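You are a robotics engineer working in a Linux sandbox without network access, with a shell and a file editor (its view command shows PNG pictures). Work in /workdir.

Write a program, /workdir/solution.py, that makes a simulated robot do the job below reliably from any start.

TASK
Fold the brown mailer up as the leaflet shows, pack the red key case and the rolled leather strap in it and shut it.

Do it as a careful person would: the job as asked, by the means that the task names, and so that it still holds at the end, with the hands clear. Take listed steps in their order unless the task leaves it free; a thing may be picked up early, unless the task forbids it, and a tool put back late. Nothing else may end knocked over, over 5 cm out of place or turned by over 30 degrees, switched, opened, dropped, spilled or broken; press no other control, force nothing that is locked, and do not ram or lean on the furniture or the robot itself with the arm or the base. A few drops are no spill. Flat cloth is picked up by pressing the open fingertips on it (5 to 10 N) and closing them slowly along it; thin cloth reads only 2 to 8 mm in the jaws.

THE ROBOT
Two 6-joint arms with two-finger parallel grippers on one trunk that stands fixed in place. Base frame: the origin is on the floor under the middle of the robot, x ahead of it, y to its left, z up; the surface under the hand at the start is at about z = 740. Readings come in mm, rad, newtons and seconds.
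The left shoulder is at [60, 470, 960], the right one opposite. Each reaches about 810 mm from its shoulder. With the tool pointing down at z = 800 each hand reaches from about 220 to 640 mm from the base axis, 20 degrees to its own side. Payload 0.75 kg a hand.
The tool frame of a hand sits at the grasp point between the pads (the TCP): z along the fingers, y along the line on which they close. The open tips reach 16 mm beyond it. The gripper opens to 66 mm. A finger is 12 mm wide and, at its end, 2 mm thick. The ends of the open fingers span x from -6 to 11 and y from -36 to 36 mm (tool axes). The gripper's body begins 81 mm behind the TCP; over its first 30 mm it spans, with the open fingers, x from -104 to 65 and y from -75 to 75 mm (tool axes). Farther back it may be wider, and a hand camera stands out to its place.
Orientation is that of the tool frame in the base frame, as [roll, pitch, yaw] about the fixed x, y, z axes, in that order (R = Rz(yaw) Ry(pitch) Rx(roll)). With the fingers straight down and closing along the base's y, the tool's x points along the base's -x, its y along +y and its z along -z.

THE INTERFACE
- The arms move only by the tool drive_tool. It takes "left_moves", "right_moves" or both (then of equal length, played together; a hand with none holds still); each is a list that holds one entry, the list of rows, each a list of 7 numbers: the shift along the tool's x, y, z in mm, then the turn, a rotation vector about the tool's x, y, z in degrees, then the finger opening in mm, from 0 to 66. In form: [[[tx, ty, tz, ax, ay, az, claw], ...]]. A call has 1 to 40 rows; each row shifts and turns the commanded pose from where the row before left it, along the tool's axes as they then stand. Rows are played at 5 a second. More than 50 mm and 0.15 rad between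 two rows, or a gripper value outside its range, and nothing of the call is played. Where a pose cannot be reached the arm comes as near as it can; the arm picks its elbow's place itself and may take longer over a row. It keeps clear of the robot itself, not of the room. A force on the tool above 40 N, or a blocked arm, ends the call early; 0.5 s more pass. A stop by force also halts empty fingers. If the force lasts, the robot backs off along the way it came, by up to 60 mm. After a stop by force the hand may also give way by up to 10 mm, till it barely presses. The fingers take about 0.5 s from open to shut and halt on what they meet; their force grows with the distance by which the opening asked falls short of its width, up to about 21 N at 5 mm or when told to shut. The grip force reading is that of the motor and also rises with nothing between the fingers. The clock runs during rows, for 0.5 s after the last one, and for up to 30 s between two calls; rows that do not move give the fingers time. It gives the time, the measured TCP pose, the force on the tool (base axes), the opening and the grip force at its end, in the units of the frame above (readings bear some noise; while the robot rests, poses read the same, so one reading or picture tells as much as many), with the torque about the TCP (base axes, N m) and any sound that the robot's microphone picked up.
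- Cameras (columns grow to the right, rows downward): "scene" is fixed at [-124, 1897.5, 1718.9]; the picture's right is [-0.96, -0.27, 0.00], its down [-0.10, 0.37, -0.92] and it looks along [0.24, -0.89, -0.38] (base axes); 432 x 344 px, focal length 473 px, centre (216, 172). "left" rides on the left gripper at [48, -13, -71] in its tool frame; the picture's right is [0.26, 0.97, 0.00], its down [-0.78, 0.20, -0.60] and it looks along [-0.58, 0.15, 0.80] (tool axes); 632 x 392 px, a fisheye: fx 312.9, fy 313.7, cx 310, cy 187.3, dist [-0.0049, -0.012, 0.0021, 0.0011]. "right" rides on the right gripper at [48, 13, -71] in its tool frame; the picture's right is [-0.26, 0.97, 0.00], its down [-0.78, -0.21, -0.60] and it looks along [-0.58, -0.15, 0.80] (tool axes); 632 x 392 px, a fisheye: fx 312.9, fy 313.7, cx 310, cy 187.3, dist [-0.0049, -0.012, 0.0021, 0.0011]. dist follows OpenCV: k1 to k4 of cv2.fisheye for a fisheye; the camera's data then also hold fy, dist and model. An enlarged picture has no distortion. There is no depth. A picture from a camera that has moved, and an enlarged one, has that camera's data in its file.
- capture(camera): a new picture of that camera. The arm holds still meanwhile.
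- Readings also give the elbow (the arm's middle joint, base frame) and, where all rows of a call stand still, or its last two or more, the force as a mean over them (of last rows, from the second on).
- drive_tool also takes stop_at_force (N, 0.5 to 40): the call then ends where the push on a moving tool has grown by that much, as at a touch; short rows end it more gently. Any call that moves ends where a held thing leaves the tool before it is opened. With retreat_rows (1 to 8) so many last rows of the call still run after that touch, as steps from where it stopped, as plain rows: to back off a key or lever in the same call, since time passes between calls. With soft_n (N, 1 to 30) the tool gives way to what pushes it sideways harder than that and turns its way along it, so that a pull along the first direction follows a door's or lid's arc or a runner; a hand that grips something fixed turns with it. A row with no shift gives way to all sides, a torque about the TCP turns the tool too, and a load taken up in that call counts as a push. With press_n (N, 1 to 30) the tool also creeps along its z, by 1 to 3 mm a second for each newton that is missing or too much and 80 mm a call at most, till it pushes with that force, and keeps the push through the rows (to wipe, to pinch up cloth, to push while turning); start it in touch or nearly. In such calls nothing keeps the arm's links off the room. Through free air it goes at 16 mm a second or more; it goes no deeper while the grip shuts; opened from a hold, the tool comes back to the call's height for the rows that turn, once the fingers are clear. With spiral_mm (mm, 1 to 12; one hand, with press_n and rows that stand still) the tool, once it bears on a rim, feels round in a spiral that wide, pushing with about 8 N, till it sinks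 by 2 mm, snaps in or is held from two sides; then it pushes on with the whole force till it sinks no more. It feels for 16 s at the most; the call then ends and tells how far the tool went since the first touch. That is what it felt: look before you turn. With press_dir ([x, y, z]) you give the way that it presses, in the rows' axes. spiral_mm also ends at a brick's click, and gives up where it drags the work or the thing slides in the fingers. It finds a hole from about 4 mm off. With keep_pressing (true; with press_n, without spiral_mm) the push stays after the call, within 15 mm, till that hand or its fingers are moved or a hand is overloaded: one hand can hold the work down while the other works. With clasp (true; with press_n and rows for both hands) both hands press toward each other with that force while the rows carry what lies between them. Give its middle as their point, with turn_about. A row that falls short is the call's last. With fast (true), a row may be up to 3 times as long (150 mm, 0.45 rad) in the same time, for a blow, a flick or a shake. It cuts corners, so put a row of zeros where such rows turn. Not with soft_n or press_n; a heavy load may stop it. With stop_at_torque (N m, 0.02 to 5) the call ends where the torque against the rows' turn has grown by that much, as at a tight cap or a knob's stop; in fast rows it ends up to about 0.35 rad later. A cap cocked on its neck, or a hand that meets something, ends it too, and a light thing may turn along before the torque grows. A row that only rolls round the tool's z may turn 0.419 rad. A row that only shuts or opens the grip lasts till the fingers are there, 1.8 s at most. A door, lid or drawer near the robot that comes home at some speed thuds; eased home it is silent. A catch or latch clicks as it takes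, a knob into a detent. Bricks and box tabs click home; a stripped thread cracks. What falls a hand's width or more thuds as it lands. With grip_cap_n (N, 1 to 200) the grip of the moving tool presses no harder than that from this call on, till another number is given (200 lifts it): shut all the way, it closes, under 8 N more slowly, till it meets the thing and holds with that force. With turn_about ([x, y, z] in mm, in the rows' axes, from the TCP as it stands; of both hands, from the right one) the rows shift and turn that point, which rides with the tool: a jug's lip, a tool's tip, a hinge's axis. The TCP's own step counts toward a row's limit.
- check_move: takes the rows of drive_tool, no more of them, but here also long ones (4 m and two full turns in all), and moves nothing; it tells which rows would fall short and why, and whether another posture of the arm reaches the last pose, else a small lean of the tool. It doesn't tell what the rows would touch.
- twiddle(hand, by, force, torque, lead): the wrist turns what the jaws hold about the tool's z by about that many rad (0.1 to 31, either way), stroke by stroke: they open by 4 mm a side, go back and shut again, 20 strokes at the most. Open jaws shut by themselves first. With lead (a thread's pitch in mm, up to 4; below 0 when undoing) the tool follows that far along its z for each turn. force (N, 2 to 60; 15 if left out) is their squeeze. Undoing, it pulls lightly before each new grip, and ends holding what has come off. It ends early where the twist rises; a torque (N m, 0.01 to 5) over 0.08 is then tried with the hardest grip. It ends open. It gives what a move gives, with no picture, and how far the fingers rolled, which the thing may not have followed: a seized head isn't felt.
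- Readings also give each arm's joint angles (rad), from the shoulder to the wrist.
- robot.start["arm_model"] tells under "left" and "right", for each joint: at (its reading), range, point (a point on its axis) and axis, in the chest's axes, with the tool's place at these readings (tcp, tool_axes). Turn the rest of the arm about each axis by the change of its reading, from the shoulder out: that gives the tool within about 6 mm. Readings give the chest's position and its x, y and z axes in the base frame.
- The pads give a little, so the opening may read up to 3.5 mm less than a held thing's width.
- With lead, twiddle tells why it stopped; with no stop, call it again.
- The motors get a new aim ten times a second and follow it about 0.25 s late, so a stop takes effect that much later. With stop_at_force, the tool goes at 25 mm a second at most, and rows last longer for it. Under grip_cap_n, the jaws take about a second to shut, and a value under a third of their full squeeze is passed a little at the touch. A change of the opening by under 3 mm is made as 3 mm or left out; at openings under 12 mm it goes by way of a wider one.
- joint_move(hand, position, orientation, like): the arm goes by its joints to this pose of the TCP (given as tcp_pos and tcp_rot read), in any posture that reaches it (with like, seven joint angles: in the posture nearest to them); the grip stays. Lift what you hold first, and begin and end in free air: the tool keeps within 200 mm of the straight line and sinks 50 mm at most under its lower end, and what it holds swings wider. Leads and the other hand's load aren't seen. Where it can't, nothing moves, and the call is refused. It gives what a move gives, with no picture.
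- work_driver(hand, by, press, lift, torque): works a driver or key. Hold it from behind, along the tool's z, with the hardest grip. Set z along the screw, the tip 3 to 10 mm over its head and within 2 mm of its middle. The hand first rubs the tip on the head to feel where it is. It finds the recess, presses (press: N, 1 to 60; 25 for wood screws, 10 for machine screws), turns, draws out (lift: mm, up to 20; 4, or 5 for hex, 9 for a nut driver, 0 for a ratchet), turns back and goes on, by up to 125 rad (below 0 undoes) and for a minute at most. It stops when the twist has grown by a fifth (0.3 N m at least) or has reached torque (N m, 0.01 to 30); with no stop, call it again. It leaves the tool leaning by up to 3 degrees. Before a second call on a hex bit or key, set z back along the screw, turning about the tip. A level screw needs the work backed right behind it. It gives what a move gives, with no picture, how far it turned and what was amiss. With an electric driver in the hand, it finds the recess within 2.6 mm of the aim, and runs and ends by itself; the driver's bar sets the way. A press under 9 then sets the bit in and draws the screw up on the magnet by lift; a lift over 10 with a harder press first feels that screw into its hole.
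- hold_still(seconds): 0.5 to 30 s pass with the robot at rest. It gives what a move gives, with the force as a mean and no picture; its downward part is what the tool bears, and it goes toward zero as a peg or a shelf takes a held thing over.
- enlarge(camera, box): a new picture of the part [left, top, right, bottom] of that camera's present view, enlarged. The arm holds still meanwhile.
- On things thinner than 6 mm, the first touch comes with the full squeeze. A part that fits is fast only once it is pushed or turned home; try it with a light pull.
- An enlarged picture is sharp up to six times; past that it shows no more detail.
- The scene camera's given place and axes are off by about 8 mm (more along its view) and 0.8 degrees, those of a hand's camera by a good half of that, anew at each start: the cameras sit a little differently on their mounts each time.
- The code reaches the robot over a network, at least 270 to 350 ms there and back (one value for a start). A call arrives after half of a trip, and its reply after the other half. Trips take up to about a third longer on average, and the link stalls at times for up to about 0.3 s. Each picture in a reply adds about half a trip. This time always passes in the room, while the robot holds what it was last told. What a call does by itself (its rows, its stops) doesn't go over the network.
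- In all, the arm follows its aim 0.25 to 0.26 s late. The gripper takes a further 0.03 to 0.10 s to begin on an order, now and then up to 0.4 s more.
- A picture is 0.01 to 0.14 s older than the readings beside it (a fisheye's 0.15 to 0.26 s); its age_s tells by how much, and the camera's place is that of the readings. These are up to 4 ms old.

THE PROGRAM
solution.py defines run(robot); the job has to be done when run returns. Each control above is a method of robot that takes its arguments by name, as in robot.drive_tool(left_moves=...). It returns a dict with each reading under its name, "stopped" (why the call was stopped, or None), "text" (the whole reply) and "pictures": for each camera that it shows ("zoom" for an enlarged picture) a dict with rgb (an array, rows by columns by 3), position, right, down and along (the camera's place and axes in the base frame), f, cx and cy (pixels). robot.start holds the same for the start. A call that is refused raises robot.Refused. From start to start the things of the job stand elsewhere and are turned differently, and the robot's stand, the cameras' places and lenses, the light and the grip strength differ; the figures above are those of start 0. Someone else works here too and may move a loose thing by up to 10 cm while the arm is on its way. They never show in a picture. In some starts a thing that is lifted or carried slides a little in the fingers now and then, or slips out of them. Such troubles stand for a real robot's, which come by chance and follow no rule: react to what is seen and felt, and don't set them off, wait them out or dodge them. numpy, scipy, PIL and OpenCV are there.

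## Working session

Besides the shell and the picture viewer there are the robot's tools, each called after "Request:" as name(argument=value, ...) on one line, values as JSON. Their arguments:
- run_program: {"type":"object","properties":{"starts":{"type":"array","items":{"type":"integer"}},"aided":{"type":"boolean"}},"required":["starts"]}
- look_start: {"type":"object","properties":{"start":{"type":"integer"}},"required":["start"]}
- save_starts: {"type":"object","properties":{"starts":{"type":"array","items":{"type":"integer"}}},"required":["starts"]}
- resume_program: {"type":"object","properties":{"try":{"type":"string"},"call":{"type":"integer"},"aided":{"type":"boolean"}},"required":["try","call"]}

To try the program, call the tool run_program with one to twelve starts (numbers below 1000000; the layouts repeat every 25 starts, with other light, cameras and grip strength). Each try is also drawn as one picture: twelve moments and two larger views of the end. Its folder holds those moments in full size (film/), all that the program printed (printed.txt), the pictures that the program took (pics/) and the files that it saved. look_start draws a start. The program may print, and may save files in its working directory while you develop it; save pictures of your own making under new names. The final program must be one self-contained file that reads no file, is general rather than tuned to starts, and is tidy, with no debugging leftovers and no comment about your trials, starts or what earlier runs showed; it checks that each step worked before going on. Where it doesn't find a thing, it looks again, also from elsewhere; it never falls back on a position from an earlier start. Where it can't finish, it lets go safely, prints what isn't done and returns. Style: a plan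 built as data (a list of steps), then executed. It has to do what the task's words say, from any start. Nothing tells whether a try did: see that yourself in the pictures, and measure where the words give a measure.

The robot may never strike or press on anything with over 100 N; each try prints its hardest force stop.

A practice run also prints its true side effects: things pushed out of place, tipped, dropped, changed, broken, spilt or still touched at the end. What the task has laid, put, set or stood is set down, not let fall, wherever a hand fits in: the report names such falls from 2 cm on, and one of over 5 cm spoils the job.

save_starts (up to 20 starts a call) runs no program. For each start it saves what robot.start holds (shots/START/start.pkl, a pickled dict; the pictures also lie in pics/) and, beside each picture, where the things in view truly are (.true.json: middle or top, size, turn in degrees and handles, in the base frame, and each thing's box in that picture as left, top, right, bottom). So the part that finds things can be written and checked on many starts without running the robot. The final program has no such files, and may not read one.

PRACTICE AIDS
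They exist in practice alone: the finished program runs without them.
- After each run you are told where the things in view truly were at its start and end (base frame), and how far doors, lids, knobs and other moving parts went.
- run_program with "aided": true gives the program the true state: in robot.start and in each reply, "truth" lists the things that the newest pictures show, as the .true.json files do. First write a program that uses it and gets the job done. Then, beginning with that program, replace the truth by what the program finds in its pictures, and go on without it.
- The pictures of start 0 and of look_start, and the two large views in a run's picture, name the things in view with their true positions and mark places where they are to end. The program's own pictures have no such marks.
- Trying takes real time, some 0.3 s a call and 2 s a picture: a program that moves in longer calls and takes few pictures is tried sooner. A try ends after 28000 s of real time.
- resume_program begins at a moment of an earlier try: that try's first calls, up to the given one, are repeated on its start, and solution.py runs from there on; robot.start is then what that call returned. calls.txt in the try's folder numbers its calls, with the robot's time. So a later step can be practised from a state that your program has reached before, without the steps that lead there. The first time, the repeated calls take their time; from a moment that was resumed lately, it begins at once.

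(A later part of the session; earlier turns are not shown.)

```bash
cd /workdir && ls && cat mk.sh && cat r1.py && wc -l *.py
```

```text
core.py
dev.py
k1.py
k2.py
l1.py
loc.py
mk.sh
model.py
mont.py
old
pics
r1.py
runs
shots
solution.py
start0
vis.py
x1.py
#!/bin/bash
cd /workdir; cat core.py model.py vis.py dev.py "$@" > solution.py; python3 -c "import solution"
def run(robot):
    rig,ex=load(robot,'040_start13/st_leftlift.pkl'); L=Lab(rig,ex['box'],ex['G'])
    try: script5b(L,'left')
    except Trouble as e: print('TROUBLE',e); L.say('trouble',1,'lr')
  290 core.py
   83 dev.py
   20 k1.py
    5 k2.py
    4 l1.py
  162 loc.py
   42 model.py
   13 mont.py
    4 r1.py
  706 solution.py
  196 vis.py
   91 x1.py
 1616 total
```

```bash
cd /workdir && cat core.py
```

```text
import itertools
import re

import cv2
import numpy as np
from scipy.optimize import least_squares
from scipy.spatial.transform import Rotation as Rot

TABLE = 740.0                      # height of the work top
HANDS = ('left', 'right')
SIDE = {'left': 1, 'right': -1}
OTHER = {'left': 'right', 'right': 'left'}
TIP = 16.0                         # the fingertips' reach beyond the TCP


class Trouble(Exception):
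    """A step did not work, and could not be put right."""


# ---------------------------------------------------------------- geometry

def rx(deg):
    c, s = np.cos(np.radians(deg)), np.sin(np.radians(deg))
    return np.array([[1, 0, 0], [0, c, -s], [0, s, c]])


def ry(deg):
    c, s = np.cos(np.radians(deg)), np.sin(np.radians(deg))
    return np.array([[c, 0, s], [0, 1, 0], [-s, 0, c]])


def rz(deg):
    c, s = np.cos(np.radians(deg)), np.sin(np.radians(deg))
    return np.array([[c, -s, 0], [s, c, 0], [0, 0, 1]])


def turn(vec):
    """Rotation matrix of a rotation vector in degrees."""
    return Rot.from_rotvec(vec, degrees=True).as_matrix()


def turn_of(R):
    """Rotation vector in degrees of a rotation matrix."""
    return Rot.from_matrix(R).as_rotvec(degrees=True)


def frame(pos=(0, 0, 0), R=np.eye(3)):
    T = np.eye(4)
    T[:3, :3], T[:3, 3] = R, pos
    return T


def inv(T):
    return frame(-T[:3, :3].T @ T[:3, 3], T[:3, :3].T)


def carry(T, points):
    return np.asarray(points, float) @ T[:3, :3].T + T[:3, 3]


def between(A, B, t):
    return frame(A[:3, 3] + t * (B[:3, 3] - A[:3, 3]), A[:3, :3] @ turn(t * turn_of(A[:3, :3].T @ B[:3, :3])))


def heading(T):
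    return np.degrees(np.arctan2(T[1, 0], T[0, 0]))


def wrap(deg, period=360):
    return (deg + period / 2) % period - period / 2


def aim(azimuth, tilt, spin=0):
    """Tool axes: fingers tilted from straight down towards an azimuth; spin 0 has the hand camera underneath."""
    return rz(azimuth) @ ry(-tilt) @ rz(spin) @ np.diag([-1.0, 1.0, -1.0])


# ---------------------------------------------------------------- the arms

class Arm:
    """One arm: its kinematics, the errors of its readings and the pose that it was last told.

    All poses are those of the point between the fingertips, with the tool's axes."""
    FLANGE = np.array([[0.0, 0, 1], [0, 1, 0], [-1, 0, 0]])
    MOTORS = np.eye(6) + np.outer(np.eye(6)[2], np.eye(6)[1])       # the forearm dips with the upper arm's lean

    def __init__(self, hand, start):
        self.hand = hand
        model = start['arm_model'][hand]
        points = np.array(model['point'], float)
        self.shoulder = points[1] + start['chest position']
        self.upper = np.linalg.norm(points[3] - points[1])
        self.fore = np.linalg.norm(points[5] - points[3])
        self.wrist = np.linalg.norm(model['tcp'] - points[5]) + TIP
        self.offsets = np.zeros(6)          # true joint angles less read ones, degrees
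        self.shift = np.zeros(3)            # true place of the shoulder less the read one
        self.mount = np.zeros(6)            # the camera's shift (mm) and turn (degrees) on its mount
        axes = Rot.from_matrix(np.array(model['tool_axes']).T).as_matrix()
        self.told = frame(np.add(model['tcp'], start['chest position']) + TIP * axes[:, 2], axes)
        self.joints = self.solve(self.told, self.posture(start))
        self.drift = np.zeros(6)            # which way each motor last turned, -1 to 1
        self.trim = np.zeros(6)             # what has to be added to the motors' aim to get them there
        self.aimed = self.joints
        self.goal = self.told
        self.width = float(start[hand + '_width'])

    def read(self, reply):
        R = Rot.from_euler('xyz', reply[self.hand + '_tcp_rot']).as_matrix()
        return frame(reply[self.hand + '_tcp_pos'] + TIP * R[:, 2], R)

    def posture(self, reply):
        j = np.degrees(reply[self.hand + '_joint angles'])
        return np.array([0, 0, 0, -SIDE[self.hand] * j[4], j[5], -SIDE[self.hand] * j[6]])

    def place(self, q):
        """Pose at joint angles: waist, upper arm's lean, forearm's dip, and the wrist's roll, pitch and roll."""
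        waist = rz(q[0])
        fore = waist @ ry(q[2])
        R = fore @ rx(q[3]) @ ry(q[4]) @ rx(q[5]) @ self.FLANGE
        return frame(self.shoulder + self.upper * (waist @ ry(q[1]))[:, 2] + self.fore * fore[:, 0]
                     + self.wrist * R[:, 2], R)

    def stretch(self, T):
        return np.linalg.norm(T[:3, 3] - self.wrist * T[:3, 2] - self.shoulder)

    def solve(self, T, near):
        """Joint angles at a pose, in the wrist posture nearest to the given angles."""
        w = T[:3, 3] - self.wrist * T[:3, 2] - self.shoulder
        a, b = self.upper, self.fore
        d = min(np.linalg.norm(w), a + b - 1e-3)
        waist = np.degrees(np.arctan2(w[1], w[0]))
        rise = np.degrees(np.arctan2(w[2], np.hypot(w[0], w[1])))
        lean = 90 - rise - np.degrees(np.arccos((a * a + d * d - b * b) / (2 * a * d)))
        dip = np.degrees(np.arccos((b * b + d * d - a * a) / (2 * b * d))) - rise
        M = (rz(waist) @ ry(dip)).T @ T[:3, :3] @ self.FLANGE.T
        roll, pitch, spin = np.degrees([np.arctan2(M[1, 0], -M[2, 0]), np.arccos(np.clip(M[0, 0], -1, 1)),
                                        np.arctan2(M[0, 1], M[0, 2])])
        both = [np.array([waist, lean, dip, roll, pitch, spin]),
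                np.array([waist, lean, dip, roll + 180, -pitch, spin + 180])]
        for q in both:
            q[3:] = near[3:] + wrap(q[3:] - near[3:])
        return min(both, key=lambda q: np.abs(q - near)[3:].sum())

    @staticmethod
    def margin(q):
        """By how many degrees joint angles lie within the arm's ranges, short of a straight elbow."""
        elbow = 90 + q[2] - q[1]
        return min(79 - q[1], elbow - 16, 160 - elbow, 174 - abs(q[3]), q[4] + 102, 123 - q[4], 174 - abs(q[5]))

    def true(self, T):
        """Where the hand truly is when it reads T."""
        return frame(self.shift) @ self.place(self.solve(T, self.joints) + self.offsets)

    def reach(self, T, near):
        """The joint readings at which the hand truly is at T."""
        return self.solve(frame(-self.shift) @ T, near + self.offsets) - self.offsets

    def posture_for(self, poses):
        """The joint readings at the first of these poses from which the arm gets through all of them most easily."""
        choices = []
        for near in itertools.product([0], [0], [0], (-120, 0, 120), (-60, 60), (-120, 0, 120)):
            way = [self.reach(poses[0], np.array(near, float))]
            for A, B in zip(poses, poses[1:]):
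                for t in (0.33, 0.67, 1):
                    way.append(self.reach(between(A, B, t), way[-1]))
            flips = way[0][4] * self.joints[4] < 0
            choices.append((20 * min(5, *map(self.margin, way)) - np.abs(way[0] - self.joints)[3:].sum() / 4 - 20 * flips, way[0]))
        return max(choices, key=lambda c: c[0])[1]

    def swing(self, start, end, t):
        """Joint readings part of the way between two sets: the wrist turns evenly, and the fingertips go straight."""
        q = start + t * (end - start)
        tip = (1 - t) * self.place(start)[:3, 3] + t * self.place(end)[:3, 3]
        for _ in range(6):
            here = self.place(q)[:3, 3]
            rates = np.column_stack([self.place(q + step)[:3, 3] - here for step in np.eye(6)[:3]])
            q[:3] += np.clip(np.linalg.solve(rates, tip - here), -10, 10)
        return q

    def small_step(self, p, q):
        step = inv(self.place(p)) @ self.place(q)
        return np.linalg.norm(step[:3, 3]) < 36 and np.linalg.norm(turn_of(step[:3, :3])) < 7 and np.abs(q - p).max() < 12

    def approach(self, stop):
        """Three even steps from here to a stop."""
        return [(self.joints + t * (stop[0] - self.joints), stop[1]) for t in (1 / 3, 2 / 3, 1)]

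    def row_to(self, joints, width):
        """The row that takes the arm to these readings, against its sag and its friction."""
        T = self.place(joints)
        lever = np.linalg.norm((T[:3, 3] - 150 * T[:3, 2] - self.shoulder)[:2])
        forearm = lever - self.upper * np.sin(np.radians(joints[1]))
        outward = T[:2, 2] @ rz(joints[0])[:2, 0]
        sag = np.array([0, 0.0017 * (lever - 430), 0.0021 * (forearm - 250), 0, -0.46 * outward, 0])
        slack = np.array([0.15, 0.16 + 0.0013 * lever, 0.4, 0.14, 0.14, 0.14])
        aimed = joints + self.MOTORS @ (self.trim - sag)
        self.drift = np.clip(self.drift + np.linalg.solve(self.MOTORS, aimed - self.aimed) / 0.1, -1, 1)
        told = self.place(aimed + self.MOTORS @ (slack * self.drift))
        back = frame((0, 0, -TIP))
        step = inv(self.told @ back) @ told @ back
        self.told, self.aimed, self.joints, self.width = told, aimed, joints, float(width)
        return [*map(float, step[:3, 3]), *map(float, turn_of(step[:3, :3])), self.width]


class Rig:
    """The robot, driven by true poses."""

    def __init__(self, robot):
        self.robot = robot
        self.reply = robot.start
        self.arms = {h: Arm(h, robot.start) for h in HANDS}

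    def where(self, hand):
        arm = self.arms[hand]
        return arm.true(arm.read(self.reply))

    def follow(self, paths, step=25.0, settle=1):
        """Takes the hands along their paths, lists of (pose, opening) that are played together."""
        stops = {h: [(self.arms[h].joints, self.arms[h].width)] for h in paths}
        last = {h: self.arms[h].goal for h in paths}
        for k in range(max(map(len, paths.values()))):
            legs = {h: (last[h], *path[min(k, len(path) - 1)]) for h, path in paths.items()}
            n = max(max(1, np.linalg.norm((B - A)[:3, 3]) / step,
                        np.linalg.norm(turn_of(A[:3, :3].T @ B[:3, :3])) / min(6.5, step / 2)) for A, B, _ in legs.values())
            n = int(np.ceil(n - 1e-6))
            for h, (A, B, width) in legs.items():
                for i in range(1, n + 1):
                    stops[h].append((self.arms[h].reach(between(A, B, i / n), stops[h][-1][0]), width))
                last[h] = B
        self.play({h: s[1:] for h, s in stops.items()}, settle)

    def travel(self, paths):
        """Takes the hands straight to the start of their paths, in a posture that suits the whole of them."""
        ends = {h: self.arms[h].posture_for([T for T, _ in path]) for h, path in paths.items()}
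        for n in (1, 2, 4, 6, 9, 13, 18, 25, 34, 46, 62, 85):
            ways = {h: [self.arms[h].swing(self.arms[h].joints, end, i / n) for i in range(n + 1)] for h, end in ends.items()}
            if all(self.arms[h].small_step(p, q) for h, way in ways.items() for p, q in zip(way, way[1:])):
                break
        self.play({h: [(q, paths[h][0][1]) for q in way[1:]] for h, way in ways.items()}, 1)

    def play(self, stops, settle):
        """Drives the arms through lists of (joint readings, opening)."""
        for h, way in stops.items():
            for joints, _ in way:
                if Arm.margin(joints) < 0:
                    raise Trouble('the %s hand cannot reach %s, joints %s' % (h, self.arms[h].place(joints)[:3, 3].round(), joints.round()))
        while any(stops.values()):
            count = 40 - settle
            rows = {h: [self.arms[h].row_to(*stop) for stop in way[:count]] for h, way in stops.items()}
            self.reply = self.robot.drive_tool(**{h + '_moves': [r + [[0.0] * 6 + r[-1][6:]] * settle] for h, r in rows.items()})
            why = self.reply['stopped'] or ('out of reach' if 'out of reach' in self.reply['text'] else None)
            if why:
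                for h in stops:
                    self.resync(h)
                row = re.search(r'row (\d+).*left the tool', self.reply['text'])
                if not row:
                    raise Trouble('the arm was stopped: ' + why)
                count = min(int(row.group(1)), *map(len, rows.values())) - 1
                stops = {h: self.arms[h].approach(way[count]) + way[count + 1:] for h, way in stops.items()}
            else:
                stops = {h: way[count:] for h, way in stops.items()}
        for h, arm in self.arms.items():
            arm.goal = frame(arm.shift) @ arm.place(arm.joints + arm.offsets)

    def learn(self, hands, gain=0.4):
        """Takes note of how far hands that stand in free air are off their goal."""
        for h in hands:
            arm = self.arms[h]
            miss = np.linalg.solve(arm.MOTORS, arm.joints - arm.solve(arm.read(self.reply), arm.joints))
            if abs(arm.joints[4]) < 25:
                miss[3] = miss[5] = 0
            arm.trim = np.clip(arm.trim + gain * miss, -1.5, 1.5)

    def true_up(self, *hands):
        """Corrects hands that stand in free air until they read their goal."""
        for _ in range(3):
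            off = [h for h in hands if np.linalg.norm((self.where(h) - self.arms[h].goal)[:3, 3]) > 1.5]
            self.learn(off, 0.7)
            if off:
                self.follow({h: [(self.arms[h].goal, self.arms[h].width)] for h in off})

    def resync(self, hand):
        arm = self.arms[hand]
        arm.told = arm.read(self.reply)
        arm.aimed = arm.joints = arm.solve(arm.told, arm.posture(self.reply))
        arm.goal, arm.drift = arm.true(arm.told), np.zeros(6)

    def picture(self, hand):
        return View(self.robot.capture(camera=hand)['pictures'][hand], self.arms[hand])
```

```bash
cd /workdir && cat x1.py
```

```text
def hold(L,h,at=(0,-55),R=aim(90,24,0),w=36):
    P=lambda z:L.P(h,(*at,z),R,w)
    L.travel(**{h:[P(90),P(-7)]}); L.go(**{h:[P(12)]}); L.go(8,**{h:[P(-7)]})
def unhold(L,h,at=(0,-55),R=aim(90,24,0),w=36):
    L.go(**{h:[L.P(h,(*at,15),R,w),L.P(h,(at[0],at[1]-20,90),R,w),L.P(h,(at[0],at[1]-110,120),R,w)]})
def ear_lift(L,h,u,top=86):
    Q=lambda r,a,z=0:L.P(h,(u,-85-r*cs(a),z+r*sn(a)),aim(90,12,-90*np.sign(u)),30,-np.sign(u))
    L.travel(**{h:[Q(60,0,70),Q(40,90)]}); L.go(**{h:[Q(56,0,5)]}); L.rig.true_up(h); L.go(4,**{h:[Q(54,0,-1),Q(35,0,-1)]})
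    L.go(8,**{h:[Q(50-o,a,1) for a,o in ((0,15),(15,15),(30,13),(45,9),(60,6),(75,5),(top,6))]}); L.say('lift',0,h[0])
    L.go(**{h:[Q(50,70),Q(62,55),Q(75,55,40),Q(130,20,90)]}); L.say('rel')
def ears_up(L,u):
    for h in HANDS:
        hold(L,OTHER[h],(u,-50)); L.track()
        ear_lift(L,h,u)
        unhold(L,OTHER[h],(u,-50)); L.track()
def pinch(L,h,wall,th,ph,w=0,out=0,lead=0,r=44,s=16,psi=22,sp=90,shift=(0,0,0)):
    k=1 if wall=='back' else -1
    on=lambda t:frame(shift)@folded({wall:t,'right %s ear'%wall:ph})['right %s ear'%wall]
    R=on(th+lead)[:3,:3]@aim(90+k*psi,90,sp*k)
    return L.P(h,carry(on(th),[k*(54+r),-85-s,1.5])-out*R[:,2],R,w)
def script1(L):
    ears_up(L,80); L.say('ears',1); L.save('ears')
def wall_roll(L,wall='back',top=153,end=90,to=None):
    B=lambda *a,**k:{h:[pinch(L,h,wall,*x,sp=-90,**k) for x in a] for h in HANDS}
    ph=lambda t:np.interp(t,(15,60,90,120,150,170),(44,25,0,-22,-36,-42))
    L.track()
    L.travel(**B((0,44,22,90,15),*[(t,ph(t)) for t in np.linspace(17,top,9)])); L.go(**B((0,44,22,45,15))); L.rig.true_up(*HANDS); L.go(10,**B((0,44,22,0,15))); L.say('in',0,'lr')
    L.go(settle=4,**B((8,44,0,0,7))); L.say('pinch',0,'lr')
    for a,b in ((8,90),(90,140),(140,top)):
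        L.go(14,**B(*[(t,ph(t)) for t in np.linspace(a,b,6)[1:]])); L.say('th%d'%b,b==top,'lr')
        if b==90 and to is not None: L.box=L.G@to if hasattr(L,'G') else to; L.go(14,**B((90,0))); L.say('moved',0,'lr')
    L.go(14,**B(*[(t,ph(t)) for t in np.linspace(top,end,6)[1:]])); L.say('back',0,'lr')
    L.go(settle=3,**B((end,0,30))); L.go(**B((end,0,30,70))); L.say('off',1); L.save(wall)
def clamp(L,h,v=35,z=34,w=0,out=0,u=-54,pitch=0):
    R=aim(90,30,180); return L.P(h,np.array([u,-v,z])-out*R[:,2],R,w,on=frame((54,0,0),ry(pitch))@frame((-54,0,0)))
def hold_front(L,h):
    L.track(); L.travel(**{h:[clamp(L,h,w=40,out=100),clamp(L,h)]}); L.go(**{h:[clamp(L,h,w=40,out=50,u=-57)]}); L.rig.true_up(h)
    L.go(12,**{h:[clamp(L,h,w=40,u=-57)]}); L.go(settle=4,**{h:[clamp(L,h)]}); L.go(**{h:[clamp(L,h,z=31)]}); L.say('clamp',0,h[0]); L.track()
def free_front(L,h):
    L.go(**{h:[clamp(L,h)]}); L.go(settle=3,**{h:[clamp(L,h,w=30,u=-55)]}); L.go(**{h:[clamp(L,h,w=30,u=-55,out=60),clamp(L,h,w=30,u=-55,out=130,v=90)]}); L.say('free'); L.track()
def jaws(L,h,k,a,b,v,z=44,tilt=70):
    return L.P(h,(k*(54+(a+b)/2),-85-v,z),aim(90,tilt,0),a-b)
def ear_fold(L,h,wall):
    k=1 if wall=='back' else -1
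    J=lambda *a:jaws(L,h,k,*a)
    L.travel(**{h:[J(20,20,75,100),J(0,0,-23)]}); L.go(**{h:[J(20,20,66)]}); L.rig.true_up(h); L.go(15,**{h:[J(20,20,34)]}); L.say('behind',0,h[0])
    L.go(8,**{h:[J(14,5,35),J(13,-10,34),J(13,-22,26),J(13,-28,14),J(12,-29,0)]}); L.say('90',1,h[0])
    L.go(8,**{h:[J(8,-28,-12),J(4,-22,-20),J(2,-12,-23)]}); L.go(settle=4,**{h:[J(-1.5,-1.5,-23)]}); L.say('squeeze',1,h[0])
    L.go(8,**{h:[J(2,-12,-23),J(3,-26,-20),J(3,-32,-8),J(4,-32,10)]}); L.go(**{h:[J(4,-32,50),J(4,-32,75,100)]}); L.say('out')
def script3(L):
    ears_up(L,-80); L.say('ears',1); L.save('fears'); wall_roll(L,'front')
def script4(L):
    for h in ('right','left'):
        hold_front(L,OTHER[h])
        for wall in ('back','front'): ear_fold(L,h,wall); L.track()
        L.save(h+'ears')
        free_front(L,OTHER[h])
def strip(a,d,u,rb=36,ra=27):
    m=folded({'right outer':a,'right top':d/2,'right inner':d/2})
    return carry(m['right outer'],(u,-88.3-ra,0)),carry(m['right inner'],(u,-158.1-rb,0))
def side_lift(L,h,u=-33,top=85):
    R=aim(90,35,-90); o=OTHER[h]
    Q=lambda r,a,z=0:L.P(h,(u,-88.3-r*cs(a),z+r*sn(a)),R,60,-1)
    L.travel(**{h:[Q(150,0,70),Q(115,top),L.P(h,(0,-70,50),rx(45)@ry(-20)@aim(90,0,-90)),L.P(h,(0,-85,25),ry(-20)@aim(90,0,-90))]})
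    L.go(**{o:[clamp(L,o,pitch=14)]}); L.say('pitch',0,o[0])
    L.go(**{h:[Q(145,0,5)]}); L.rig.true_up(h); L.go(8,**{h:[Q(121,0,4)]}); L.say('under',1,h[0])
    L.go(8,**{h:[Q(120,4,4)],o:[clamp(L,o,z=31)]}); L.say('down',1,'lr')
    L.go(12,**{h:[Q(r,a,2) for r,a in ((118,15),(114,30),(110,45),(108,60),(108,72),(108,top))]}); L.say('lift',1,h[0])
    L.go(**{h:[Q(112,65),Q(120,45),Q(150,30),Q(165,30)]}); L.say('rel',1)
def lid_grip(L,h,th,w=0,out=0): return pinch(L,h,'back',th,0,w,out,r=95,s=-22,psi=15,sp=-90)
def hold_lid(L,h,th=76,to=93):
    L.track(); L.travel(**{h:[lid_grip(L,h,th,50,110),lid_grip(L,h,th),lid_grip(L,h,to)]}); L.go(**{h:[lid_grip(L,h,th,50,78)]}); L.rig.true_up(h)
    L.go(15,**{h:[lid_grip(L,h,th,50)]}); L.go(settle=4,**{h:[lid_grip(L,h,th)]}); L.go(10,**{h:[lid_grip(L,h,to)]}); L.say('lid',1,h[0]); L.track()
def free_lid(L,h,th=88):
    L.go(10,**{h:[lid_grip(L,h,th)]}); L.go(settle=3,**{h:[lid_grip(L,h,th,40)]}); L.go(**{h:[lid_grip(L,h,th,40,110)]}); L.say('free',1); L.track()
def side_fold(L,h,u=0):
    R=lambda t:rx(t)@ry(-np.interp(t,(0,50),(27,8)))@aim(90,0,-90)
    F=lambda o,z,tilt,w:L.P(h,(u,-o,z),R(tilt),w,1)
    A=lambda o,z,tilt,w:L.P(h,(u,-o,z),R(tilt),w,-1)
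    L.go(**{h:[F(215,120,40,30),F(210,62,45,30)]}); L.go(**{h:[F(170,58,52,40)]}); L.rig.true_up(h)
    L.go(12,**{h:[F(148,70,55,44),F(120,87,55,44),F(90,93,55,44)]}); L.say('up',1,h[0])
    for p in (F(70,92,52,44),F(56,82,45,44),A(86,46,32,44),A(87,46,15,42),A(88,38,0,34),A(89,28,0,22),A(90,23,0,14)): L.go(8,**{h:[p]}); L.say('fold',1,h[0])
    L.go(settle=4,**{h:[A(85,22,0,0)]}); L.say('squeeze',1,h[0]); L.save(h+'sq')
    L.go(settle=3,**{h:[A(98,24,0,26)]}); L.go(**{h:[A(98,110,0,26),A(180,140,0,26)]}); L.say('off',1)
def script5(L,hands=('left','right'),held=False):
    for h in hands:
        if not held: hold_front(L,OTHER[h])
        held=False
        side_lift(L,h); L.track(); L.save(h+'lift'); script5b(L,h)
def script5b(L,h):
    free_front(L,OTHER[h]); hold_lid(L,OTHER[h]); side_fold(L,h); free_lid(L,OTHER[h]); L.save(h+'roll')
```

```bash
cd /workdir && cat model.py dev.py
```

```text
# ---------------------------------------------------------------- the mailer

def mirrored(outline):
    return outline + [(u, -v) for u, v in outline[::-1]]


def blank():
    """The panels of the flat blank: parent, a point of the crease, the way outward from it, and the outline (u, v)."""
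    panels = {'floor': (None, (0, 0), (1, 0), mirrored([(-54, 88.3), (54, 88.3)])),
              'front': ('floor', (-54, 0), (-1, 0), mirrored([(-106, 0.1), (-109.2, 7.8), (-117, 11), (-117, 86), (-54, 86)])),
              'back': ('floor', (54, 0), (1, 0), mirrored([(54, 86), (117.1, 86)])),
              'lid': ('back', (117.1, 0), (1, 0), mirrored([(117.1, 78), (222.5, 78)])),
              'flap': ('lid', (221.4, 0), (1, 0), mirrored([(221.4, 72.5), (259, 72.5), (266.7, 71), (273.1, 66.6),
                                                          (277.5, 60.2), (279, 52.5)]))}
    ear = [(57.5, 85), (57.5, 131), (61, 135), (99.5, 135), (113, 110), (115.5, 85)]
    halves = {'front ear': ('front', 85, [(-u, v) for u, v in ear]),
              'back ear': ('back', 85, ear),
              'wing': ('lid', 77.3, [(119.5, 77.3), (123, 92), (126, 98), (137, 112), (150, 123), (165, 131.5),
                                     (197, 131.5), (215.5, 77.3)]),
              'outer': ('floor', 88.3, [(-55.3, 88.3), (-55.3, 152.5), (55.3, 152.5), (55.3, 88.3)]),
              'top': ('outer', 151.3, [(-51, 151.3), (-51, 158.1), (51, 158.1), (51, 151.3)]),
              'inner': ('top', 158.1, [(-51, 158.1), (-48.5, 219.8), (48.5, 219.8), (51, 158.1)])}
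    for hand, s in SIDE.items():
        for name, (parent, crease, outline) in halves.items():
            parent = hand + ' ' + parent if parent in halves else parent
            panels[hand + ' ' + name] = (parent, (0, s * crease), (0, s), [(u, s * v) for u, v in outline])
    return panels


PANELS = blank()
CARD = 3.0                         # the card's thickness


def folded(angles):
    """Where each panel of the flat blank goes, in the mailer's frame, at these crease angles."""
    moved = {'floor': np.eye(4)}
    for name, (parent, crease, outward, _) in list(PANELS.items())[1:]:
        pivot = frame((*crease, CARD / 2))
        bend = frame(R=turn(angles.get(name, 0) * np.array([outward[1], -outward[0], 0])))
        moved[name] = moved[parent] @ pivot @ bend @ inv(pivot)
    return moved

import pickle, time, os, json
np.set_printoptions(precision=1, suppress=True, linewidth=220)
SHORT = lambda n: n.replace('brown mailer ', '').replace('right ', 'R').replace('left ', 'L').replace(' wall', '').replace(' ear', 'E').replace('lid wing', 'wing').replace('wall top', 'top').replace('tuck ', '')
class Spy:
    def __init__(s, robot, n=0):
        s._r, s.n, s.start, s.Refused, s.truth = robot, n, robot.start, robot.Refused, robot.start.get('truth')
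    def __getattr__(s, k):
        f = getattr(s._r, k)
        def g(**a):
            r = f(**a); s.n += 1; s.truth = r.get('truth', s.truth)
            odd = [l for l in r['text'].split('\n') if not l.startswith(('t:', 'left_', 'right_', 'chest', 'left joints', 'right joints', 'taken')) and 'times; it has' not in l and l.strip()]
            if odd: print('  TEXT', s.n, odd)
            return r
        return g
def tbox(rig):
    T = {t['name']: t for t in rig.robot.truth or []}
    return T
def tell(rig, tag='', box=None, hands=HANDS):
    T = tbox(rig); m = T.get('brown mailer')
    s = '[%d %.0fs] %s ' % (rig.robot.n, rig.reply['t'], tag)
    if m and box is not None: s += 'box %s %s t%s ' % (m['centre'], m['yaw'] + 90, m['tilt'])
    s += ' '.join('%s=%d' % (SHORT(k), round(T[k]['now'])) for k in sorted(T) if 'now' in T[k] and abs(T[k]['now']) > .5 and not (k.endswith('ear') and 88 < T[k]['now'] < 98) and SHORT(k) not in ('back','front'))
    for wall, part in (('back', 'back ear'), ('front', 'front ear'), ('lid', 'lid wing')):
        for k, t in T.items():
            if k.endswith(part) and box is not None:
                ax = box[:3, :3].T @ np.array(t['axis']) * (1 if 'left' in k else -1)
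                a = np.degrees(np.arctan2(ax[2], -ax[0]) if wall != 'front' else np.arctan2(-ax[2], ax[0])); a = np.degrees(np.arctan2(ax[2] * (-1 if wall == 'front' else 1), ax[0]))
                if abs(a) > 1: s += ' %s~%d' % (wall, round(a))
                break
    for h in hands:
        W = rig.where(h); g = rig.arms[h].goal; B = inv(box) if box is not None else np.eye(4)
        s += ' | %s tip %s err %s F %s w %s' % (h[0], carry(B, W[:3, 3]), B[:3, :3] @ (W - g)[:3, 3], B[:3, :3] @ rig.reply[h + '_ft_force'], rig.reply[h + '_width'])
    print(s)
def snap(rig, P=None, half=170):
    c = rig.scene; P = np.array(P if P is not None else (370, 0, 790.)); d = P - c['position']
    q = np.array([c['cx'] + c['f'] * (d @ c['right']) / (d @ c['along']), c['cy'] + c['f'] * (d @ c['down']) / (d @ c['along'])]); s = half * c['f'] / np.linalg.norm(d)
    return rig.robot.enlarge(camera='scene', box=[int(max(0, q[0] - s * 1.25)), int(max(0, q[1] - s)), int(min(432, q[0] + s * 1.25)), int(min(344, q[1] + s))])
def save(rig, tag, **extra):
    d = dict(arms={h: dict(a.__dict__) for h, a in rig.arms.items()}, n=rig.robot.n, scene=rig.scene, reply={k: v for k, v in rig.reply.items() if k != 'pictures'}, extra=extra)
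    pickle.dump(d, open('st_%s.pkl' % tag, 'wb')); print('saved', tag, 'at call', rig.robot.n)
def fresh(robot):
    rig = Rig(Spy(robot)); rig.scene = {k: v for k, v in robot.start['pictures']['scene'].items() if k != 'rgb'}
    return rig
def load(robot, path):
    d = pickle.load(open('/workdir/runs/' + path, 'rb'))
    rig = Rig.__new__(Rig); rig.robot = Spy(robot, d['n']); rig.reply = d['reply']; rig.scene = d['scene']; rig.arms = {}
    for h in HANDS:
        rig.arms[h] = Arm.__new__(Arm); rig.arms[h].drift = np.zeros(6); rig.arms[h].trim = np.zeros(6); rig.arms[h].__dict__.update(d['arms'][h])
    return rig, d['extra']
def truebox(rig, box0=None, first=None):
    """box pose from truth, in the calibrated gauge"""
    T = tbox(rig); m = T['brown mailer']
    ax = [np.array(t['axis']) * (1 if 'left' in k else -1) for k, t in T.items() if k.endswith('outer wall')]
    yaw = m['yaw'] + 90
    return frame([*m['centre'][:2], 740], rz(yaw))
class Lab:
    """experiment helper: poses in the box frame (right-hand conventions, mirrored for left), box tracked from truth"""
    def __init__(s, rig, box, G=None):
        s.rig, s.box = rig, box
        s.G = G if G is not None else frame(box[:3, 3] - truebox(rig)[:3, 3])
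    def P(s, h, p, R, w=0, finger=0, on=np.eye(4)):
        T = on @ frame(np.array(p) - finger * R[:, 1] * w / 2, R); M = np.diag([1., -SIDE[h], 1, 1])
        return (s.box @ M @ T @ M, w)
    def track(s): s.box = s.G @ truebox(s.rig)
    def say(s, tag, pic=0, q=''):
        if pic: snap(s.rig, carry(s.box, (20, 0, 50)), 170)
        tell(s.rig, tag, s.box, [h for h in HANDS if h[0] in q])
    def go(s, step=25, settle=1, **paths): s.rig.follow(paths, step=step, settle=settle)
    def travel(s, **p): s.rig.travel(p)
    def save(s, tag, **k): save(s.rig, tag, box=s.box, G=s.G, **k)
    def ang(s, n):
        for k, t in tbox(s.rig).items():
            if SHORT(k) == n: return t['now']
def cs(a): return np.cos(np.radians(a))
def sn(a): return np.sin(np.radians(a))
def ang(rig, short):
    for k, t in tbox(rig).items():
        if SHORT(k) == short: return t['now']
def tipzoom(rig, hand, y=0, half=55):
    X = carry(inv(camera_mount(hand)), (0, y, 0)); r = np.hypot(X[0], X[1]); a = np.arctan2(r, X[2])
    c = np.array([310 + 313 * X[0] * a / r, 187 + 313 * X[1] * a / r])
    return rig.robot.enlarge(camera=hand, box=[int(c[0] - half), int(c[1] - half * .65), int(c[0] + half), int(c[1] + half * .65)])
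```

```bash
cd /workdir && cat vis.py
```

```text
# ---------------------------------------------------------------- pictures

def camera_mount(hand):
    s = SIDE[hand]
    right, along = np.array([0.2564 * s, 0.9666, 0]), np.array([-0.5767, 0.153 * s, 0.8025])
    R = Rot.from_matrix(np.column_stack([right, np.cross(along, right), along])).as_matrix()
    return frame((48, -12.7 * s, -71.3 - TIP), R)


class View:
    """A picture of a hand camera."""

    def __init__(self, picture, arm):
        self.lens = picture
        self.arm = arm
        axes = np.column_stack([picture[k] for k in ('right', 'down', 'along')])
        read = frame(picture['position'], Rot.from_matrix(axes).as_matrix()) @ inv(camera_mount(arm.hand))
        self.joints = arm.solve(read, arm.joints)
        self.rgb = cv2.GaussianBlur(picture['rgb'].astype(np.float32), (0, 0), 0.7)
        self.light = self.rgb.mean(-1)
        dark = cv2.morphologyEx((self.light < 58).astype(np.uint8), cv2.MORPH_OPEN, np.ones((5, 5)))
        self.hidden = cv2.dilate(dark, np.ones((5, 5))) > 0
        self.warm = np.where(self.hidden, np.nan, self.rgb[..., 0] - self.rgb[..., 2])
        self.card = np.clip((self.warm / (self.light + 10) - 0.1) * 6, -1, 1)
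        self.mount = camera_mount(arm.hand)

    def pose(self, errors=None):
        """The camera's true pose, given the arm's errors."""
        e = np.r_[self.arm.offsets, self.arm.shift, self.arm.mount] if errors is None else errors
        return frame(e[6:9]) @ self.arm.place(self.joints + e[:6]) @ self.mount @ frame(e[9:12], turn(e[12:]))

    def pixels(self, X):
        """Projects points given in the camera's frame."""
        c = self.lens
        r = np.hypot(X[..., 0], X[..., 1]) + 1e-9
        a = np.arctan2(r, X[..., 2])
        s = a * np.polyval([*c['dist'][::-1], 1], a * a) / r
        return np.stack([c['cx'] + c['f'] * X[..., 0] * s, c['cy'] + c['fy'] * X[..., 1] * s], -1)


def sample(image, pixels):
    flat = pixels.reshape(-1, pixels.shape[-2], 2).astype(np.float32)
    out = cv2.remap(image, flat[..., 0], flat[..., 1], cv2.INTER_LINEAR, borderValue=[np.nan] * 3)
    return out.reshape(pixels.shape[:-1] + image.shape[2:])


def look_pose(hand, target, distance, R):
    """The hand's pose, with axes R, that shows the target just above the fingertips in its picture."""
    mount = camera_mount(hand)
    ray = mount[:3, :3] @ [0, -0.2, 0.98]
    return frame(target - R @ (mount[:3, 3] + distance * ray), R)


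# ---------------------------------------------------------------- the flat blank

RIM = [[(-106, 0), (-107.5, 5.5), (-111.5, 9.5), (-117, 11), (-117, 86), (-115.5, 86), (-113, 110), (-99.5, 135),
        (-61, 135)],
       [(-55.3, 137), (-55.3, 152.5), (-51, 152.5), (-48.5, 219.8), (-39, 219.8)], [(-18, 219.8), (18, 219.8)],
       [(39, 219.8), (48.5, 219.8), (51, 152.5), (55.3, 152.5), (55.3, 137)],
       [(61, 135), (99.5, 135), (113, 110), (115, 92)],
       [(123, 92), (126, 98), (137, 112), (150, 123), (165, 131.5), (197, 131.5), (215.5, 78), (222.5, 78),
        (222.5, 72.5), (259, 72.5), (266.7, 71), (273.1, 66.6), (277.5, 60.2), (279, 52.5), (279, 0)]]


def rim_points():
    points, normals = [], []
    for line in RIM:
        for a, b in zip(np.array(line[:-1], float), np.array(line[1:], float)):
            length = np.linalg.norm(b - a)
            n, t = max(1, int(length / 5)), (b - a) / length
            for p in a + np.outer((np.arange(n) + 0.5) / n, b - a):
                for s in (1, -1):
                    points.append([p[0], s * p[1], 3])
                    normals.append([-t[1], s * t[0], 0])
    return np.array(points), np.array(normals)


RIM_POINTS, RIM_NORMALS = rim_points()


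def rim_score(view, T, margin):
    """How well the blank at pose(s) T in the camera's frame has card just inside its rim and none outside."""
    def at(points):
        return sample(view.card, view.pixels(np.einsum('...ij,pj->...pi', T[..., :3, :3], points) + T[..., None, :3, 3]))
    inside = at(RIM_POINTS - margin * RIM_NORMALS)
    return np.nansum(inside - at(RIM_POINTS + margin * RIM_NORMALS), -1) + 0.3 * np.nansum(inside, -1)


def search_blank(view):
    """The blank's rough pose in the base frame."""
    eye = inv(view.pose())
    best = frame((350, -50, TABLE))
    for reach, stride, swing, notch, margin in ((190, 15, 72, 8, 14), (20, 5, 8, 2, 7)):
        shifts = np.arange(-reach, reach + 1, stride)
        found = []
        for yaw in heading(best) + np.arange(-swing, swing + 1, notch):
            poses = np.array([frame(best[:3, 3] + (x, y, 0), rz(yaw)) for x in shifts for y in shifts])
            scores = rim_score(view, eye @ poses, margin)
            found.append((scores.max(), poses[scores.argmax()]))
        best = max(found, key=lambda f: f[0])[1]
    return best


def fit_blank(view, guess, swing):
    """The flat blank's pose in the camera's frame, from its rim; None if the picture doesn't show it."""
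    T = inv(view.pose()) @ guess
    angles = np.arange(-swing, swing + 0.1)
    poses = np.array([frame(R=turn((a, b, c))) @ T for a in angles for b in angles for c in (-swing / 2, 0, swing / 2)])
    T = poses[rim_score(view, poses, 4).argmax()]
    along = np.cross(RIM_NORMALS, [0, 0, 1])
    for radius in (14, 10, 6, 4, 3, 3):
        here = view.pixels(carry(T, RIM_POINTS))
        normal = (view.pixels(carry(T, RIM_POINTS + along)) - here) @ [[0, 1], [-1, 0]]
        outward = view.pixels(carry(T, RIM_POINTS + RIM_NORMALS)) - here
        normal *= (np.sign((normal * outward).sum(1)) / np.linalg.norm(normal, axis=1))[:, None]
        spots = np.arange(-radius - 1, radius + 1.1, 0.5)
        profile = sample(view.warm, here[:, None] + spots[None, :, None] * normal[:, None])
        drop, spots = profile[:, :-4] - profile[:, 4:], spots[2:-2]
        seen = ~np.isnan(drop).any(1)
        drop = np.nan_to_num(drop)
        weight = np.clip(drop - 0.6 * drop.max(1)[:, None], 0, None) * (abs(spots - spots[drop.argmax(1)][:, None]) < 2.1)
        edge = here + ((weight @ spots) / (weight.sum(1) + 1e-9))[:, None] * normal
        good = seen & (drop.max(1) > 8)
        if good.sum() < 40:
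            return None

        def misses(x):
            moved = frame(x[:3], turn(x[3:] / 5)) @ T
            return ((view.pixels(carry(moved, RIM_POINTS[good])) - edge[good]) * normal[good]).sum(1)
        fit = least_squares(misses, np.zeros(6), loss='cauchy', f_scale=max(0.6, radius / 6))
        T = frame(fit.x[:3], turn(fit.x[3:] / 5)) @ T
    return T if (abs(fit.fun) < 1).sum() > max(40, 0.7 * seen.sum()) else None


def calibrate(arms, sightings, box):
    """Fits the arms' errors and the blank's pose to sightings (view, blank in the camera's frame)."""
    spread = np.array([0.7, 0.7, 0.7, 3, 3, 3, 8, 4, 4, 4, 4, 4, 0.4, 0.4, 0.4])

    def unpack(x):
        return (frame(box[:3, 3] + (x[0], x[1], 0), rz(heading(box) + x[2])),
                {h: x[3 + 15 * k:18 + 15 * k] for k, h in enumerate(HANDS)})

    def misses(x):
        pose, errors = unpack(x)
        out = [errors[h] / spread for h in HANDS]
        for view, seen in sightings:
            model = inv(view.pose(errors[view.arm.hand])) @ pose
            middle = carry(inv(seen), (0, 0, 0.8 * np.linalg.norm(seen[:3, 3])))
            out += [(carry(model, middle) - carry(seen, middle)) / 0.5, turn_of(model[:3, :3] @ seen[:3, :3].T) / 0.15]
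        return np.concatenate(out)
    x = np.concatenate([np.zeros(3)] + [np.r_[arms[h].offsets, arms[h].shift, arms[h].mount] for h in HANDS])
    fit = least_squares(misses, x, loss='soft_l1', f_scale=3)
    pose, errors = unpack(fit.x)
    for h in HANDS:
        arms[h].offsets, arms[h].shift, arms[h].mount = np.split(errors[h], [6, 9])
        arms[h].goal = arms[h].true(arms[h].place(arms[h].joints))
    return pose, np.sqrt(np.mean(fit.fun[30:] ** 2))


# Views of the blank: azimuth from the arm's own, tilt, spin, distance, and the point looked at (u, v to the hand's side)
SURVEY = [(0, 0, 0, 300, (50, 30)), (0, 5, 75, 260, (50, 60)), (0, 30, 80, 240, (60, 60)), (35, 30, 60, 230, (60, 60)),
          (30, 25, -10, 230, (20, 50)), (0, 28, -70, 230, (40, 60)), (-35, 30, -70, 240, (40, 60)),
          (0, -5, -50, 230, (40, 110))]


def park_pose(hand):
    return frame((300, 300 * SIDE[hand], 950), aim(-40 * SIDE[hand], 0))


def survey(rig):
    """Finds the blank and learns the arms' errors from pictures of it."""
    rig.follow({h: [(park_pose(h), 66)] for h in HANDS}, step=40)
    box, sightings = frame((350, -100, TABLE)), []
    for hand in ('right', 'left'):
        arm, s = rig.arms[hand], SIDE[hand]
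        for k, (azimuth, tilt, spin, distance, (u, v)) in enumerate(SURVEY):
            target = carry(box, (u, s * v, 0))
            own = np.degrees(np.arctan2(*(target - arm.shoulder)[1::-1]))
            pose = look_pose(hand, target, distance, aim(own - s * azimuth, tilt, s * spin))
            while arm.stretch(pose) > 585:
                pose[:2, 3] -= 5 * rz(own)[:2, 0]
            rig.follow({hand: [(pose, 66)]}, step=40, settle=2)
            rig.learn([hand])
            view = rig.picture(hand)
            seen = fit_blank(view, search_blank(view) if k == 0 else box, 4 if k == 0 else 7)
            if seen is not None:
                sightings.append((view, seen))
                box, misfit = calibrate(rig.arms, sightings, box)
            else:
                print('no fit', hand, k)
        rig.follow({hand: [(park_pose(hand), 66)]}, step=40)
    print('box', box[:3, 3], heading(box), 'misfit', misfit)
    for h in HANDS:
        print(h, rig.arms[h].offsets, rig.arms[h].shift, rig.arms[h].mount)
    return box, sightings
```

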